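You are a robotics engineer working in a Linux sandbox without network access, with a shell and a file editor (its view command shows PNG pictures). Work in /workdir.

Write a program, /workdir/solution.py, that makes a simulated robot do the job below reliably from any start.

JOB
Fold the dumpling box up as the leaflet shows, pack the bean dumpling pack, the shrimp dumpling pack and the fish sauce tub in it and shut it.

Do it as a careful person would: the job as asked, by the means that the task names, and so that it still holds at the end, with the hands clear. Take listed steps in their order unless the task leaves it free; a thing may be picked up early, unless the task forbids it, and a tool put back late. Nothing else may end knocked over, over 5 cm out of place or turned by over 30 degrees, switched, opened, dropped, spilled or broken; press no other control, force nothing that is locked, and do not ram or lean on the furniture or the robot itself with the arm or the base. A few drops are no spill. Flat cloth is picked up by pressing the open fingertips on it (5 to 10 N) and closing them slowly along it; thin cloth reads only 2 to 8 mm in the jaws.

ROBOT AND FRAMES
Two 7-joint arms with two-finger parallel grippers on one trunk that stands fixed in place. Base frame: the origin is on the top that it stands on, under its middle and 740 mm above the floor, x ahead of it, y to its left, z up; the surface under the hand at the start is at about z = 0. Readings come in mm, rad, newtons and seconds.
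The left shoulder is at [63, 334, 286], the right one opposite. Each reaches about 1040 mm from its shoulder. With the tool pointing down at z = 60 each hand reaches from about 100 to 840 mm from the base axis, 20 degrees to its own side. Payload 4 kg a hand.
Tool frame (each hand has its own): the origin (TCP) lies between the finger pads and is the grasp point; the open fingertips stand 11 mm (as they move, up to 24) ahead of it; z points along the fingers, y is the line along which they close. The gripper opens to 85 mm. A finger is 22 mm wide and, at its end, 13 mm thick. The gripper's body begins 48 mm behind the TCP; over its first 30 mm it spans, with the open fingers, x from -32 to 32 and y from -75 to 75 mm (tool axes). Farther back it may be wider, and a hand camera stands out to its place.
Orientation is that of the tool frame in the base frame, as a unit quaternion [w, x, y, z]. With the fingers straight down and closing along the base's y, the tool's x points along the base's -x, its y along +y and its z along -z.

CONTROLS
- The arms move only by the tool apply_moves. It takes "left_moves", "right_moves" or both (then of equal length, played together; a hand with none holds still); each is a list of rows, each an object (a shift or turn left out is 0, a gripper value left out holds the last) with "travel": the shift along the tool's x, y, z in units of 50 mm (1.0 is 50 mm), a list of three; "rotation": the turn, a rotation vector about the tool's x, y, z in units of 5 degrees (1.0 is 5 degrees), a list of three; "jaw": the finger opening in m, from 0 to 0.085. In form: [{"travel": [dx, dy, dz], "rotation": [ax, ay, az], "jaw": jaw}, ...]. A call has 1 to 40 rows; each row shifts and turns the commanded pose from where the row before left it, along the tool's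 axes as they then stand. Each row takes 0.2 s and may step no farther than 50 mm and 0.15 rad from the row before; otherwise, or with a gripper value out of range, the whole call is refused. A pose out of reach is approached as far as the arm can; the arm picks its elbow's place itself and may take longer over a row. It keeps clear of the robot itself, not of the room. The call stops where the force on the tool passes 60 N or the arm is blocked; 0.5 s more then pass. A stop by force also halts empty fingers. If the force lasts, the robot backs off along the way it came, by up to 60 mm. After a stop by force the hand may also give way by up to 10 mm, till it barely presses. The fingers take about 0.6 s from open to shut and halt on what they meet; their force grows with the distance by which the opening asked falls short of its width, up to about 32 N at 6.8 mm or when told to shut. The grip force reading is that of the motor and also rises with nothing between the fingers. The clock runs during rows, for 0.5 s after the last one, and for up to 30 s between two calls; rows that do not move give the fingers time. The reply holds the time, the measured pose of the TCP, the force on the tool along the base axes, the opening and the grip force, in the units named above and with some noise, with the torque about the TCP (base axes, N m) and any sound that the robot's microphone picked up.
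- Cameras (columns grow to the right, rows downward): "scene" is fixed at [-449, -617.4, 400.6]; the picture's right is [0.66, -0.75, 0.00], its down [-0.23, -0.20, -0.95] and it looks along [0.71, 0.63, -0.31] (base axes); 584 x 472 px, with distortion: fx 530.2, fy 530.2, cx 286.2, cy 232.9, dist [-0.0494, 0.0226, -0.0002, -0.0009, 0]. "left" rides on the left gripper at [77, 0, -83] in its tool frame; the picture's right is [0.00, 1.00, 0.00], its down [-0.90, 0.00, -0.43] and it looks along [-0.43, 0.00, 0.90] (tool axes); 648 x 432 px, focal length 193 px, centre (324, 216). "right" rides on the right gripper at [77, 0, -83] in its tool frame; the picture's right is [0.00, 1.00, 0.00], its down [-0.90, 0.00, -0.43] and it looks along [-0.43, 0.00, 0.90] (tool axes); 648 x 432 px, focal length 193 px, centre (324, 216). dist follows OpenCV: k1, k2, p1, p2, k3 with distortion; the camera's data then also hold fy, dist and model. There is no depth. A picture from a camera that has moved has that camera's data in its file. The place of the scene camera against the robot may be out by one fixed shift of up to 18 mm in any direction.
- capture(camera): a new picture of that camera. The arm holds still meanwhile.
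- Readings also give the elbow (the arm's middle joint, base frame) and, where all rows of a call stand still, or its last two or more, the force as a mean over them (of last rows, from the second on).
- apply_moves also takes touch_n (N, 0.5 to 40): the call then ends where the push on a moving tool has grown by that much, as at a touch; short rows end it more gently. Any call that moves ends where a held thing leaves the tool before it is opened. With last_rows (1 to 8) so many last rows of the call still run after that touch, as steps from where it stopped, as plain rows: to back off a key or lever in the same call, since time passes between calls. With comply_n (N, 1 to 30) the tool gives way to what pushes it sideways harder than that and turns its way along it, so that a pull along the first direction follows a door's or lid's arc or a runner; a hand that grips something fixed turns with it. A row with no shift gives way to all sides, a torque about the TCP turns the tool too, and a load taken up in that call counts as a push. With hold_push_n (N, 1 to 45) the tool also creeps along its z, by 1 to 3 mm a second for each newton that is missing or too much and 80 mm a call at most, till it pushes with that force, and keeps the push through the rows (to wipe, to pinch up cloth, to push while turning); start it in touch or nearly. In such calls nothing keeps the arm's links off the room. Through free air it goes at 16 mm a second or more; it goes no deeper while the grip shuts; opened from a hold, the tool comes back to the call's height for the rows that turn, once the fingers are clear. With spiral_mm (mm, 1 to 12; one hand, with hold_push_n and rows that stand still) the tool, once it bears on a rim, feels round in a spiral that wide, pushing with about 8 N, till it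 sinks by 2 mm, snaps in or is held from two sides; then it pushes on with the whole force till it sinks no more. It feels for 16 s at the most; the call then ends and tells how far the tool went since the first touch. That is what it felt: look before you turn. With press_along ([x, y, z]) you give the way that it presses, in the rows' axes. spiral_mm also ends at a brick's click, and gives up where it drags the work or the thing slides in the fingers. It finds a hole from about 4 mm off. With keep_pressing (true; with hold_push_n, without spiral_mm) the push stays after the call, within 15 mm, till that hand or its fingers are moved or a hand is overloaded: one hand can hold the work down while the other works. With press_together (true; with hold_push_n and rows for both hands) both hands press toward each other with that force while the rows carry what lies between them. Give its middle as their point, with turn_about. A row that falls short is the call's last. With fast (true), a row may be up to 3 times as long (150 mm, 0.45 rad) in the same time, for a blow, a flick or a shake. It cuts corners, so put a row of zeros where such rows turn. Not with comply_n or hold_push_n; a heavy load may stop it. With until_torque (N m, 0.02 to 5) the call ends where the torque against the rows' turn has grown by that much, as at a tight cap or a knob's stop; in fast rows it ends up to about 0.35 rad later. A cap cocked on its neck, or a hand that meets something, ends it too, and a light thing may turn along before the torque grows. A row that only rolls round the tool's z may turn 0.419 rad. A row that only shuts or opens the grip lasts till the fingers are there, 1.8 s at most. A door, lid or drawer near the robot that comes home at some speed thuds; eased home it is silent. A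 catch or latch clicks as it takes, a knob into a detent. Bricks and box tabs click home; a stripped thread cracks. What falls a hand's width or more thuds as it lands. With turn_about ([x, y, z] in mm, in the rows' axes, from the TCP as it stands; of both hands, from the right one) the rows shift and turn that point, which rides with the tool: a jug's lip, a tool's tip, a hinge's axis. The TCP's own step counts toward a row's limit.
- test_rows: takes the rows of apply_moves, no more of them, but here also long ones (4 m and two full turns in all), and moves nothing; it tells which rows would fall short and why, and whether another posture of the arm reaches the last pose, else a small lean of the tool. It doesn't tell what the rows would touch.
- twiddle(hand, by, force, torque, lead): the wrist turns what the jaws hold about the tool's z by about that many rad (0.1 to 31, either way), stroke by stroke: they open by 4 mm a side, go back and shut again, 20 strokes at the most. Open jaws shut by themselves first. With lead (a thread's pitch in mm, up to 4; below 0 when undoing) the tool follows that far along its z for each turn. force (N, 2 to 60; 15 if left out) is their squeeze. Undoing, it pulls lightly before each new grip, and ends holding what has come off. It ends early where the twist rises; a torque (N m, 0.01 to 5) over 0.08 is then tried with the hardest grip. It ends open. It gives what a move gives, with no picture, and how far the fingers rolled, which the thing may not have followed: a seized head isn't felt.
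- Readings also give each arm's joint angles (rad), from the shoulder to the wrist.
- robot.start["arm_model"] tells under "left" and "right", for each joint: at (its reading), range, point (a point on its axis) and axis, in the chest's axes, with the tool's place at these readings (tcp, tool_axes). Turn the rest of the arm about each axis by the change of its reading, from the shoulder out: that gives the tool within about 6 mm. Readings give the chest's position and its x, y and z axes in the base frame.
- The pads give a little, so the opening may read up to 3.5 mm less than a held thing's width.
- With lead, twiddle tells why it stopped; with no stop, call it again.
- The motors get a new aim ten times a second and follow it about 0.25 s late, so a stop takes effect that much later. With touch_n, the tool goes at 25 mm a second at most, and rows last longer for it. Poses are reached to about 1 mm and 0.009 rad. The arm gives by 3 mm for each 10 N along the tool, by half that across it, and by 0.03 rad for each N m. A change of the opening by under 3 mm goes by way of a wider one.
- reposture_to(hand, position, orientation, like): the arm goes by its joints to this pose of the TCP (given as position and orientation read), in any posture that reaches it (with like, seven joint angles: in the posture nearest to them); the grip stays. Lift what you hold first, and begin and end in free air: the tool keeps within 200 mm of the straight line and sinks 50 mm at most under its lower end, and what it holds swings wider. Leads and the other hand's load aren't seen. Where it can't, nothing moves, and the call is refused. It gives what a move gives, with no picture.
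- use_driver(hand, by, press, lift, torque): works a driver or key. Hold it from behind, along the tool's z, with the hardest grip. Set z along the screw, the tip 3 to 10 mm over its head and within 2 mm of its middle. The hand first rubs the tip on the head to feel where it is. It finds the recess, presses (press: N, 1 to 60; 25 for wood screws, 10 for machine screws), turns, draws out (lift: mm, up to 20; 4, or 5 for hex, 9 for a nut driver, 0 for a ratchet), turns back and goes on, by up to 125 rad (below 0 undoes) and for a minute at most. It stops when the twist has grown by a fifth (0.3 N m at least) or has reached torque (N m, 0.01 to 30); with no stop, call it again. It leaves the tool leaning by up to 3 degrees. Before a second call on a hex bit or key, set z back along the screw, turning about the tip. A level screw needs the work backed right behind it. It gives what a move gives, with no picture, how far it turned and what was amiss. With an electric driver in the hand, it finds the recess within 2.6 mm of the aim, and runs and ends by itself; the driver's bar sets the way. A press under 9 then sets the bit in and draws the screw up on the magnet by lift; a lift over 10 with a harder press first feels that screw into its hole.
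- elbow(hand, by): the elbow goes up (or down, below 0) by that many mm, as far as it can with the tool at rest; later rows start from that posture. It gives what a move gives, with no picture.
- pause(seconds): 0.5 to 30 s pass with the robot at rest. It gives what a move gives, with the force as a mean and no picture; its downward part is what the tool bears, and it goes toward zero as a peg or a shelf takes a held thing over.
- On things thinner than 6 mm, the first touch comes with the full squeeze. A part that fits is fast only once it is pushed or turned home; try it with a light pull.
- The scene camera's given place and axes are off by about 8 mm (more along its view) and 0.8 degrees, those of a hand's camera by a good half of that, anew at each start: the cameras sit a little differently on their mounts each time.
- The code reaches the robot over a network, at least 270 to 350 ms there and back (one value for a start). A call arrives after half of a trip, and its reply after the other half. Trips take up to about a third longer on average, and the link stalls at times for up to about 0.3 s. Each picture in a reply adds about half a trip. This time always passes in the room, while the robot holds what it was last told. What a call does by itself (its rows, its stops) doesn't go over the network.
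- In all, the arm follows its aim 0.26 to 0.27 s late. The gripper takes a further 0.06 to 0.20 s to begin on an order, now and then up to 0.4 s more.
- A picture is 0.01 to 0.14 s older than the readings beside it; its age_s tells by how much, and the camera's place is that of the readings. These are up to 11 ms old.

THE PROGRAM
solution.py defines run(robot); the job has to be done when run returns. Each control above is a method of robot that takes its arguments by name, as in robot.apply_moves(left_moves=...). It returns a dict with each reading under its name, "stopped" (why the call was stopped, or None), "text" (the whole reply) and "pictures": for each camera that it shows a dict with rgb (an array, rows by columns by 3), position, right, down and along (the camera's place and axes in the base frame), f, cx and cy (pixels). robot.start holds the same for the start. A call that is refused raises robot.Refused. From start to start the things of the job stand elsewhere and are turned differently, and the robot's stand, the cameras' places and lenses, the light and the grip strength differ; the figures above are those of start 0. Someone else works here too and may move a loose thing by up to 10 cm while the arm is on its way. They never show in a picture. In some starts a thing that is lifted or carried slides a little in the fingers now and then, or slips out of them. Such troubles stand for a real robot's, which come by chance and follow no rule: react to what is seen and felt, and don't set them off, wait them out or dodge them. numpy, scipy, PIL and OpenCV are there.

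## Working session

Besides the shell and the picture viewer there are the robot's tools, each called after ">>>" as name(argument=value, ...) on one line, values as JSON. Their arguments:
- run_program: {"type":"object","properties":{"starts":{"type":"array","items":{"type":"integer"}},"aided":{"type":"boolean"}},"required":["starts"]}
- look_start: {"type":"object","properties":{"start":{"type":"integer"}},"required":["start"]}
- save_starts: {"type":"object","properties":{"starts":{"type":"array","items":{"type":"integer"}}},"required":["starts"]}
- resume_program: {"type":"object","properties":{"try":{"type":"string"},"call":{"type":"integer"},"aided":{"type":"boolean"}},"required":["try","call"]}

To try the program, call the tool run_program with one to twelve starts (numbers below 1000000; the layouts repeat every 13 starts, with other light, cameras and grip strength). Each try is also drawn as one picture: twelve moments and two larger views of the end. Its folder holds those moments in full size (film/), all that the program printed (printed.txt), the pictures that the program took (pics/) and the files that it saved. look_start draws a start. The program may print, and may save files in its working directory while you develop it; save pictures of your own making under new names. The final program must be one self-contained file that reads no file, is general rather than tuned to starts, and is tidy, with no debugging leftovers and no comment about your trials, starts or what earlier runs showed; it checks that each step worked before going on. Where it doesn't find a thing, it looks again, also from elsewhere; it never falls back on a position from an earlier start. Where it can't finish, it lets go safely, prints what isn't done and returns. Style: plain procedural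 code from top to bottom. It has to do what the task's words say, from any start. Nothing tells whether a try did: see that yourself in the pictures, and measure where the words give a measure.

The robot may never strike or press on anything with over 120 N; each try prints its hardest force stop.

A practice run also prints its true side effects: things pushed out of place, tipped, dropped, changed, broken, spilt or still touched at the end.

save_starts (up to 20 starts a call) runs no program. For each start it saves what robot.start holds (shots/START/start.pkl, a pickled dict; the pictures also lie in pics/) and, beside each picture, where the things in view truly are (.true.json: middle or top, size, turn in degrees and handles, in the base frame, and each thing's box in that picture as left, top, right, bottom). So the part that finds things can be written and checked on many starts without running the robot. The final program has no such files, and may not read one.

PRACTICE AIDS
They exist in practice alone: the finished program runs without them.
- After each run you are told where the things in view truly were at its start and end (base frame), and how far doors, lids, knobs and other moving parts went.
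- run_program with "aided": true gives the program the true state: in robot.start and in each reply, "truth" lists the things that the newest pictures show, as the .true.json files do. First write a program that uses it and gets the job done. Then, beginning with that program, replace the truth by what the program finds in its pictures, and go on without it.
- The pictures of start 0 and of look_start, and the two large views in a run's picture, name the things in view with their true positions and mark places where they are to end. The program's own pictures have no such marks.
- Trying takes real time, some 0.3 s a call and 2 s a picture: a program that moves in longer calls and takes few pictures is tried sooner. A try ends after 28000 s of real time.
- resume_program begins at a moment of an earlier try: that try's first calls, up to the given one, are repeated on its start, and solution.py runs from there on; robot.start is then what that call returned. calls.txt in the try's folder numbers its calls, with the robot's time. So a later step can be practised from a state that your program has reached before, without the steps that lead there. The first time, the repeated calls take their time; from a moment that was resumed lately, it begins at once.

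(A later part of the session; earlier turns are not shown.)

```bash
cd /workdir; cat dev/st4.py dev/st5.py dev/st6.py; cat dev/tv.py; cat dev/mk.sh dev/re.sh
```

```text
def hand_cloud(j):
    a = 24 - 13 * (j / 85) ** 2.3
    P = [(x, y * (j / 2 + t), z) for x in (-11, 11) for y in (-1, 1) for t in (0, 13) for z in (a, a - 15, a - 30)]
    P += [(x, y * w, z) for x in (-20, 20) for y in (-1, 1) for w, z in ((j / 2 + 30, -25), (75, -50), (75, -80))]
    P += [(x, y, z) for x in (60, 97) for y in (-20, 20) for z in (-68, -115)] + [(78, y, z) for y in (-46, 0, 46) for z in (-160, -195)]
    P += [(r * cos(t), r * sin(t), z) for r, z in ((34, -50), (40, -100), (45, -150), (45, -200), (50, -250), (55, -310)) for t in range(0, 360, 30)]
    return np.array(P)
def room_for(p, others, j=80):
    P = hand_cloud(j) @ axes(p).T + p[:3]
    gaps = [np.hypot(P[:, 0] - 60, P[:, 1] + 330) - np.interp(P[:, 2], [170, 230], [50, 70]),
            np.hypot(P[:, 0] + 10, P[:, 1]) - 50, np.maximum(np.hypot(np.maximum(P[:, 0] - 30, 0), P[:, 1]) - 40, P[:, 2] - 120),
            np.max([P[:, 1] - LEAF[1], (LEAF[0] + P[:, 2] * 0.577 - P[:, 0]) * 0.866, P[:, 2] - 265], axis=0)]
    for x, y, yaw, a, b in others:
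        q = np.abs((P[:, :2] - [x, y]) @ turn2(yaw)) - [a / 2, b / 2]
        gaps.append(np.maximum(q.max(1), P[:, 2] - 18) + 10)
    return np.min(gaps)
def grasps(item, others):
    x, y, yaw, a, b = item; found = []
    for spin in (range(-75, 270, 15) if a == b else [(yaw + k + 80) % 360 - 80 for k in (0, 180)]):
        for lean in (8, 14, 20, 26, 32):
            p = at(0, 0, 3 + 11 * sin(lean), 0, -lean, 0, tip=24 - 13 * (b / 85) ** 2.3, box=A(x, y, spin))
            w = p[:3] - 310 * axes(p)[:, 2] - [60, 330, 286]; az = np.degrees(np.arctan2(w[1], w[0]))
            if 5 < spin - az < 355 and 280 < np.linalg.norm(w) < 715:
                gap = room_for(p, others); found.append((min(gap, 30) - 0.6 * lean, gap, lean, p))
    return sorted(found, key=lambda f: -f[0])
LEAF = [297, -18]
SIZES = {'bean dumpling pack': (70, 54), 'shrimp dumpling pack': (70, 54), 'fish sauce tub': (44, 44)}
def park():
    go('right', [A(300, 150, 330, AIM['right'][3], 0, 0), A(300, -200, 330, -180, 0, 0), A(300, -560, 330, -180, 0, 0)])
def pack(name, level):
    h = 'left'
    go(h, [A(300, 160, 200, 180, 0, 0), A(190, -80, 200, 90, 0, 0)], jaw=80); snap(h)
    T = {n: (*t['centre'][:2], t['yaw'], *SIZES[n]) for n, t in things().items() if n in SIZES}
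    item = T.pop(name); _, gap, lean, p = grasps(item, T.values())[0]; print(name, item, gap, lean, p)
    above = p - np.r_[110 * axes(p)[:, 2], 0, 0, 0]
    go(h, above); go(h, p, step=20); grip(h, item[4] - 5); show('grasp', h)
    go(h, [above, A(190, -80, 200, 100, 0, 0), A(300, 160, 200, 240, 0, 0)])
    lean = min(lean, 12)
    drop = lambda z: at(0, 0, z + 11 * sin(lean), 0, -lean, 0, tip=24 - 13 * (item[4] / 85) ** 2.3, box=A(BOX[0] + 2, BOX[1], 350))
    go(h, [drop(150) - [50, 0, 0, 0, 0, 0], drop(110), drop(level + 22)], settle=2)
    go(h, drop(level), step=5, touch_n=3); show('down', h)
    grip(h, item[4] + 12); shift(h, z=110); snap(h, name[0]); print(things().get(name))

def take(h):
    s = 1 if h == 'left' else -1
    P = lambda back: at(-53.5, s * 52, 45, 270 * s, 0, 32 if s > 0 else -10, tip=24 + back)
    go(h, P(80), jaw=40); go(h, P(0), settle=2); grip(h, 0); show('take', h)
def slide(off, *hs):
    d = WALL - 54 - off - BOX[0]; move({h: AIM[h] + [d, 0, 0, 0, 0, 0] for h in hs}, step=15); BOX[0] += d
def leave(h):
    grip(h, 30); go(h, AIM[h] - np.r_[80 * axes(AIM[h])[:, 2], 0, 0, 0])
def wing(h):
    s = 1 if h == 'left' else -1; spin = 360 if s > 0 else 0; other = HANDS[s > 0]
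    def P(w, away=0, z=108):
        n = A(cos(w), s * sin(w), 0); lean = (np.interp(w, [60, 180], [-12, -25]), 25 if s > 0 else -17); R = axes(at(0, 0, 0, spin, *lean))
        q = A(np.interp(w, [0, 40], [68, 53.5]), s * 77.5, z) + 36 * A(-sin(w), s * cos(w), 0) + n * (1 + away + 11 * abs(R[:, 0] @ n) + 13 * abs(R[:, 1] @ n))
        return at(*q, spin, *lean, tip=24)
    slide(75, other)
    go(h, [at(-40, s * 190, 200, spin), P(0, 12, 170) + [0, s * 60, 0, 0, 0, 0], P(0, 12) + [0, s * 40, 0, 0, 0, 0]], jaw=0)
    go(h, [P(0, 10)] + [P(w) for w in range(10, 91, 10)], step=10); show('half', h)
    if s > 0:
        go(h, [P(60, 4), P(35, 8)], step=20); show('rest'); go(h, [P(w) for w in range(40, 91, 10)], step=10); show('half again')
        S['r'] = S['robot'].pause(seconds=30); S['r'] = S['robot'].pause(seconds=30); show('waited', h)
        go(h, [P(60, 4), P(35, 8)], step=20); show('rest'); go(h, [P(w) for w in range(40, 91, 10)], step=10)
    slide(0, h, other); shift(other, x=3)
    go(h, [P(w) for w in range(100, 171, 10)] + [P(180, 0)], step=10, settle=3); show('flat', h, other)
    go(h, [P(w, 4) for w in (160, 140, 120, 100)] + [P(90, 30), P(90, 40, 160)], step=20); shift(other, x=-3); show('wing', h)
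def on_lid(a, l, t=0, d=0, off=0, u=53.5):
    return A(u, 68) + l * A(-sin(a), cos(a)) + d * A(-sin(a + t), cos(a + t)) + off * A(cos(a + t), sin(a + t))
def corner(q, v, face, spin, lu, lv):
    p = at(q[0], v, q[1], spin, lu, lv, tip=24); R = axes(p); n = A(cos(face), 0, sin(face))
    p[:3] += (11 * np.sign(R[:, 0] @ n) * R[:, 0] + 13 * np.sign(R[:, 1] @ n) * R[:, 1]) * [1, 0, 1]
    return p
def tuck():
    h = 'right'
    def G(t, back=0, lean=None):
        q = on_lid(-7, 104.5, t, 34, u=62); R = Rot.from_rotvec([0, np.radians(7 - t if lean is None else lean), 0]).as_matrix() @ axes(A(0, 0, 0, -90, 0, -28))
        return pose_of(at(q[0], -15, q[1])[:3] - (24 + back) * R[:, 2], R, -90)
    slide(85, 'left')
    go(h, [at(-20, -150, 260, -90, 0, -15), G(15, 60, -20)], jaw=60); go(h, G(15, 0, -20), settle=2); go(h, G(22), jaw=0, settle=4); show('tuck pinch', h)
    go(h, [G(t) for t in range(25, 66, 5)], step=10, settle=2); show('bent', h)
    go(h, [G(t) for t in (50, 40, 28)]); grip(h, 30); go(h, G(28, 55)); show('rest', h)
    P = lambda u, f, off=1: corner(on_lid(0, 104, f, 48, off, u), -20, f, 0, np.interp(f, [20, 98], [-12, -22]), -25)
    go(h, P(74, 20, 12) + [-10, -10, 45, 0, 0, 0], jaw=0); go(h, P(74, 20, 12))
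    for u, f in ((70, 25), (62, 35), (50, 55), (50, 70), (58, 85), (70, 98)):
        go(h, P(u, f), step=8, settle=0)
        if f in (55, 85, 98): show('tuck %d %d' % (u, f), h)
    go(h, [P(74, 75, 5), P(74, 50, 15), P(74, 50, 15) + [-90, -40, 30, 0, 0, 0]], step=20); show('tucked', h)
def click(h, s):
    P = lambda z: at(0, s * 83, z, 360, -12, 0, tip=24)
    go(h, P(100), jaw=0); go(h, P(76), settle=0)
    for z in (71, 69, 67, 65, 63):
        go(h, P(z), step=3, settle=2); show('press %d' % z, h)
        if 'click' in S['r']['text']: break
    go(h, P(100))
def shut():
    Lid = lambda a, off=1, l=82: corner(on_lid(a, l, off=off), 20, min(a, 85), 360, -12, 20)
    Stop = lambda u: corner(A(u, 32), 10, 170, -45, -38, -38)
    slide(75, 'left'); leave('left')
    go('right', [at(-130, -60, 130, -45, -20, -20), Stop(-75) + [0, 0, 20, 0, 0, 0], Stop(-57)], jaw=0)
    go('left', [at(0, 170, 220, 360), Lid(0, 30) + [0, 30, 60, 0, 0, 0], Lid(0, 30)], jaw=0); show('ready', 'left', 'right')
    L, R = [], []; x0 = BOX[0]
    for a in np.linspace(0, 48, 11):
        BOX[0] = np.interp(a, [10, 48], [x0, WALL - 56]); L.append(Lid(a)); R.append(Stop(-54.5))
    move({'left': L, 'right': R}, step=8, settle=2); show('lid', 'left', 'right')
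    go('right', [Stop(-125), at(-150, -60, 130, -135, -25, -20), Horn(160, 38)]); show('aside')
    shut2()
def Horn(r, b): return corner(A(WALL - 1 - BOX[0] - r * cos(b), 68 + r * sin(b)), -30, 150, -270, -30, -20)
def shut2(r=101):
    Lid = lambda a, off=1, l=82: corner(on_lid(a, l, off=off, u=WALL - 1 - BOX[0]), 20, min(a, 85), 360, -12, 20)
    go('right', [Horn(140, 30), Horn(120, 22), Horn(r + 3, 14), Horn(r, 9)], step=8, settle=2); show('t2', 'left', 'right')
    for a in (54, 58, 62, 66): go('left', Lid(a), step=3, settle=2); show('in %d' % a, 'left', 'right')
    shift('right', x=-60, y=-30, z=10); show('r off')
    go('left', [Lid(a) for a in (70, 76, 82, 88, 93)], step=6, settle=3); show('down', 'left')
    go('left', Lid(86), step=3, settle=3); show('a86')
    shift('left', z=60, step=10); show('up', 'left'); S['r'] = S['robot'].pause(seconds=20); show('later'); snap('scene', 's3'); snap('left', 's4')
def finish():
    click('left', -1); click('left', 1); true_box()
    go('left', at(-60, 170, 220, 360)); go('right', [A(300, -200, 330, -180, 0, 0), A(330, 150, 250, -270, 0, 0)])
    take('right'); wing('left'); slide(0, 'right'); go('left', at(-50, 170, 180, 270, 0, 25)); take('left'); leave('right')
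    wing('right'); go('right', at(-60, -150, 230, -90)); tuck(); shut()

def err(tag):
    out = []
    for h in HANDS:
        m = measured(h); out.append('%s %s %s' % (h[0], m[:3] - AIM[h][:3], np.degrees(Rot.from_matrix(axes(m) @ axes(AIM[h]).T).as_rotvec()).round(2).tolist()))
    print(tag, 't%.0f' % S['r']['clock'], *out)
def views(tag):
    for i, p in enumerate((A(250, 190, 230, 180, 0, 0), A(230, 130, 230, 90, 0, 0), A(290, 200, 230, 0, 0, 0))):
        go('left', p, jaw=85, settle=2); snap('left', '%s%d' % (tag, i)); err('view')
def survey():
    for h in HANDS:
        p = AIM[h].copy(); p[0] = 300; p[2] = 310
        p[1] = min(p[1], -160) if h == 'right' else min(p[1], 150)
        go(h, p)
    posture('right', A(270, -330, 310, -180, 0, 0)); posture('left', A(280, 150, 280, 180, 0, 0)); err('start')
    views('a')
    go('left', A(330, 330, 130, 360, -25, 15) * [1, 1, 1, 1, 1, 1] + [40, 60, 0, 0, 0, 0], jaw=0, settle=3); err('pre')
    r = shift('left', x=160, touch_n=3, step=10); p = measured('left'); R = axes(p)
    print('wall', max((p[:3] + R @ A(a, b, 24))[0] for a in (-11, 11) for b in (-13, 13)), force('left'), r['stopped'])
    shift('left', x=-60, settle=2); err('after')
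    go('left', [A(300, 200, 220, 240, 0, 0), A(200, -60, 220, 180, 0, 0)], jaw=85, settle=2); snap('left', 'i0'); err('items')
    go('left', A(340, 400, 260, 180, 0, 0), settle=2); err('back')
    go('right', A(250, 100, 230, -180, 0, 0), settle=2); snap('right', 'r0'); err('right')
import sys,time; sys.path.insert(0,'/workdir/dev')
from v import *
exec(open('/workdir/src/a_head.py').read()); exec(open('/workdir/src/c_vision.py').read())
np.set_printoptions(precision=1,suppress=True,linewidth=200)
def tr(T,n):
    for t in T or []:
        if t['name']==n: return vec(*t['centre'][:2],wrap(t['yaw']+90*(n=='dumpling box')))
def paint(p,view,faces=None,place=None):
    im=p['rgb'][...,::-1].copy()
    m=np.zeros_like(im); m[view['card']]=(0,128,255); m[view['pack']]=(0,200,0); m[view['plain']]=(200,200,200); m[view['bean dumpling pack']]=(0,255,255); m[view['shrimp dumpling pack']]=(0,0,255)
    if faces is not None:
        for x,y in project(view,placed(outline_points(view,faces,place),place)): cv2.circle(m,(int(round(x)),int(round(y))),1,(255,0,0),-1)
    return m
#!/bin/bash
# usage: dev/mk.sh "body of run"
cd /workdir; cat dev/lib1.py dev/st?.py > solution.py
printf 'def run(robot):\n    init(robot)\n    %s\n' "$1" >> solution.py
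python3 -c "import ast;ast.parse(open('/workdir/solution.py').read())"
#!/bin/bash
# usage: dev/re.sh RUN CLOCK "body" : builds solution.py with the state at that clock, prints try and call
cd /workdir; python3 - "$@" <<'P'
import sys,glob,subprocess
d=glob.glob('runs/%03d_*'%int(sys.argv[1]))[0]; t=float(sys.argv[2])
calls=[l.split() for l in open(d+'/calls.txt') if l[0].isdigit()]
c=min([c for c in calls if c[3]!='capture'],key=lambda c:abs(float(c[1])-t))
st=[l.strip().split(' ',1) for l in open(d+'/state.txt')]
s=min(st[::-1],key=lambda s:abs(float(s[0])-float(c[1])))
print(d,c,s[0]); subprocess.run(['dev/mk.sh',s[1]+'; '+sys.argv[3]])
P
```

```bash
cd /workdir; cat dev/dry.py; cat dev/v.py; cat dev/kin.py | head -70; ls runs | tail -20; nproc
```

```text
"""dry run: python3 dev/dry.py "body" -> prints moves with small clearance"""
import sys, glob, inspect
exec(open('/workdir/dev/lib1.py').read())
for f in sorted(glob.glob('/workdir/dev/st?.py')): exec(compile(open(f).read(), f[-6:], 'exec'))
def boxes(j):
    a = 24 - 13 * (j / 85) ** 2.3
    return [(-11, 11, j/2+13, a-38, a), (-14, 14, j/2+30, -48, a-38), (-20, 20, 63+12*j/85, -95, -48), (35, 97, 20, -115, -68), (0, 78, 46, -195, -160)]
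CYL = [(38, -150, -72), (45, -345, -150)]
def cloud(j):
    P = []
    for x0, x1, y, z0, z1 in boxes(j):
        P += [(x, yy, z) for x in np.linspace(x0, x1, 4) for yy in np.linspace(-y, y, 9) for z in np.linspace(z0, z1, 4)]
    for r, z0, z1 in CYL: P += [(r*cos(t), r*sin(t), z) for t in range(0, 360, 20) for z in np.arange(z0, z1+1, 19.5)]
    return np.array(P)
def dist(P, j):
    D = []
    for x0, x1, y, z0, z1 in boxes(j):
        q = np.abs(P - [(x0+x1)/2, 0, (z0+z1)/2]) - [(x1-x0)/2, y, (z1-z0)/2]; D.append(np.linalg.norm(np.maximum(q, 0), axis=1) + np.minimum(q.max(1), 0))
    for r, z0, z1 in CYL:
        q = np.c_[np.hypot(P[:, 0], P[:, 1]) - r, np.abs(P[:, 2] - (z0+z1)/2) - (z1-z0)/2]; D.append(np.linalg.norm(np.maximum(q, 0), axis=1) + np.minimum(q.max(1), 0))
    return np.min(D)
LEAF = [285, -18]; LIM = 12
sys.path.insert(0, '/workdir/dev'); import kin
def joints(h, p):
    side = 1 if h == 'left' else -1
    w = p[:3] - 310 * axes(p)[:, 2] - [60, 330 * side, 286]; az = np.degrees(np.arctan2(w[1], w[0]))
    return kin.ik(h, p[:3], axes(p), [-side * np.radians(az), 0.4, 0, 1.8, 0, 0.9, np.pi - side * np.radians(p[3] - az)])
def links(pts, p): return np.vstack([np.linspace(pts[1], pts[3], 12), np.linspace(pts[3], pts[5], 12), np.linspace(pts[5], p[:3] - 150 * axes(p)[:, 2], 6)])
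def check(poses):
    out = {}; W = {h: cloud(JAW[h]) @ axes(p).T + p[:3] for h, p in poses.items()}
    out['hands'] = dist((W['left'] - poses['right'][:3]) @ axes(poses['right']), JAW['right'])
    K = {h: joints(h, p) for h, p in poses.items()}; Lk = {h: links(K[h][2], p) for h, p in poses.items()}
    out['hands'] = min(out['hands'], np.linalg.norm(Lk['left'][:, None] - Lk['right'], axis=2).min() - 95)
    for h, P in W.items():
        p = poses[h]; side = 1 if h == 'left' else -1
        out[h[0]+'-wall'] = WALL - P[:, 0].max()
        out[h[0]+'-col'] = (np.hypot(P[:, 0] - 60, P[:, 1] - 330) - 50).min()
        out[h[0]+'-mast'] = np.maximum(np.hypot(np.maximum(P[:, 0] - 30, 0), P[:, 1]) - 40, P[:, 2] - 120).min()
        out[h[0]+'-leaf'] = np.max([P[:, 1] - LEAF[1], (LEAF[0] + P[:, 2] * 0.577 - P[:, 0]) * 0.866, P[:, 2] - 265], axis=0).min()
        w = p[:3] - 310 * axes(p)[:, 2] - [60, 330 * side, 286]; az = np.degrees(np.arctan2(w[1], w[0]))
        out[h[0]+'-near'] = np.linalg.norm(w) - 260; out[h[0]+'-far'] = 735 - np.linalg.norm(w)
        out[h[0]+'-j7'] = 182 - abs(np.degrees(K[h][0][6])); out[h[0]+'-j6'] = 122 - abs(np.degrees(K[h][0][5]))
        out[h[0]+'-tab'] = P[:, 2].min() + 18
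    return out
def move(ways, jaw={}, step=40, settle=1, **kw):
    ways = {h: np.vstack([AIM[h], w]) for h, w in ways.items()}; worst = {}
    for h in ways:
        if jaw.get(h) is not None: JAW[h] = jaw[h]
    for i in range(len(next(iter(ways.values()))) - 1):
        for t in (0.33, 0.67, 1):
            for h, w in ways.items(): AIM[h] = w[i] + t * (w[i+1] - w[i])
            for k, v in check(AIM).items():
                if k == 'hands' or k[0] in [h[0] for h in ways]: worst[k] = min(worst.get(k, 1e9), v)
    bad = {k: round(v) for k, v in worst.items() if v < LIM}
    if bad: print([f'{f.filename}:{f.lineno}' for f in inspect.stack() if f.filename.startswith('st')][::-1], bad)
    return {'stopped': None}
def posture(h, p): go(h, p)
def bear(h, d, n, first=0, most=8): go(h, AIM[h] + np.r_[d, 0, 0, 0] * min(first, 3)); return n
def nop(*a, **k): pass
show = snap = true_box = sync = elbow_up = nop
def measured(h): return AIM[h]
def force(h): return np.zeros(3)
AIM.update(left=A(350, 330, 260, 180, 0, 0), right=A(260, -100, 280, -180, 0, 0)); JAW.update(left=0, right=85)
class Rb:
    def pause(s, **k): return {}
S['robot'] = Rb()
exec(sys.argv[1])
import sys,glob,pickle,cv2,numpy as np
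def load(d,n):
    r=pickle.load(open(glob.glob(f'/workdir/runs/{d}')[0]+f'/{n}.pkl','rb')); return list(r[0]['pictures'].values())[0], r[0].get('truth')
def sheet(ims,c,f='a'):
    ims=list(ims)
    while len(ims)%c: ims.append(ims[0]*0)
    cv2.imwrite(f'/workdir/tmp/{f}.png',np.vstack([np.hstack(ims[i:i+c]) for i in range(0,len(ims),c)]))
import numpy as np, pickle
from scipy.spatial.transform import Rotation as Rot
_st=pickle.load(open('/workdir/shots/0/start.pkl','rb'))
MODEL=_st['arm_model']; CH=np.array([0,0,285.7])
def fk(h,q):
    m=MODEL[h]; R=np.eye(3); t=np.zeros(3); pts=[]; axs=[]
    for i in range(7):
        a=np.array(m['axis'][i]); a/=np.linalg.norm(a); p=np.array(m['point'][i])
        pts.append(R@p+t+CH); axs.append(R@a)
        Ri=Rot.from_rotvec(a*(q[i]-m['at'][i])).as_matrix()
        t=R@(p-Ri@p)+t; R=R@Ri
    return R@np.array(m['tcp'])+t+CH, R@np.array(m['tool_axes']).T, np.array(pts), np.array(axs)
def ik(h,p,R,q0=None,up=True):
    q=np.array(q0 if q0 is not None else {'left':[0.6,0.3,0,1.7,0,1.1,2.2],'right':[1.0,-0.3,0,1.7,0,1.1,0.6]}[h],float)
    if q0 is None and h=='right': q=np.array([1.2,0.4,0,2.0,0,0.7,2.0])
    for it in range(200):
        pp,RR,pts,axs=fk(h,q)
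        e=np.r_[(p-pp)/300,Rot.from_matrix(R@RR.T).as_rotvec()]
        J=np.vstack([np.cross(axs,pp-pts).T/300,axs.T])
        if up: J=np.vstack([J,[0,0,.3,0,0,0,0]]); e=np.r_[e,-.3*q[2]]
        d=J.T@np.linalg.solve(J@J.T+1e-4*np.eye(len(e)),e)
        q+=d*min(1,0.3/np.abs(d).max()+1e-9)
        if np.abs(e).max()<1e-5: break
    return q,np.abs(e).max(),pts
024_start0
025_start0
026_start0
027_start0
028_start0
029_start0
030_start0
031_start0
032_start0
033_start0
034_start0
035_start0
036_start0
037_start0
038_start0
039_start0
040_start0
041_start11
041_start2
041_start3
2
```

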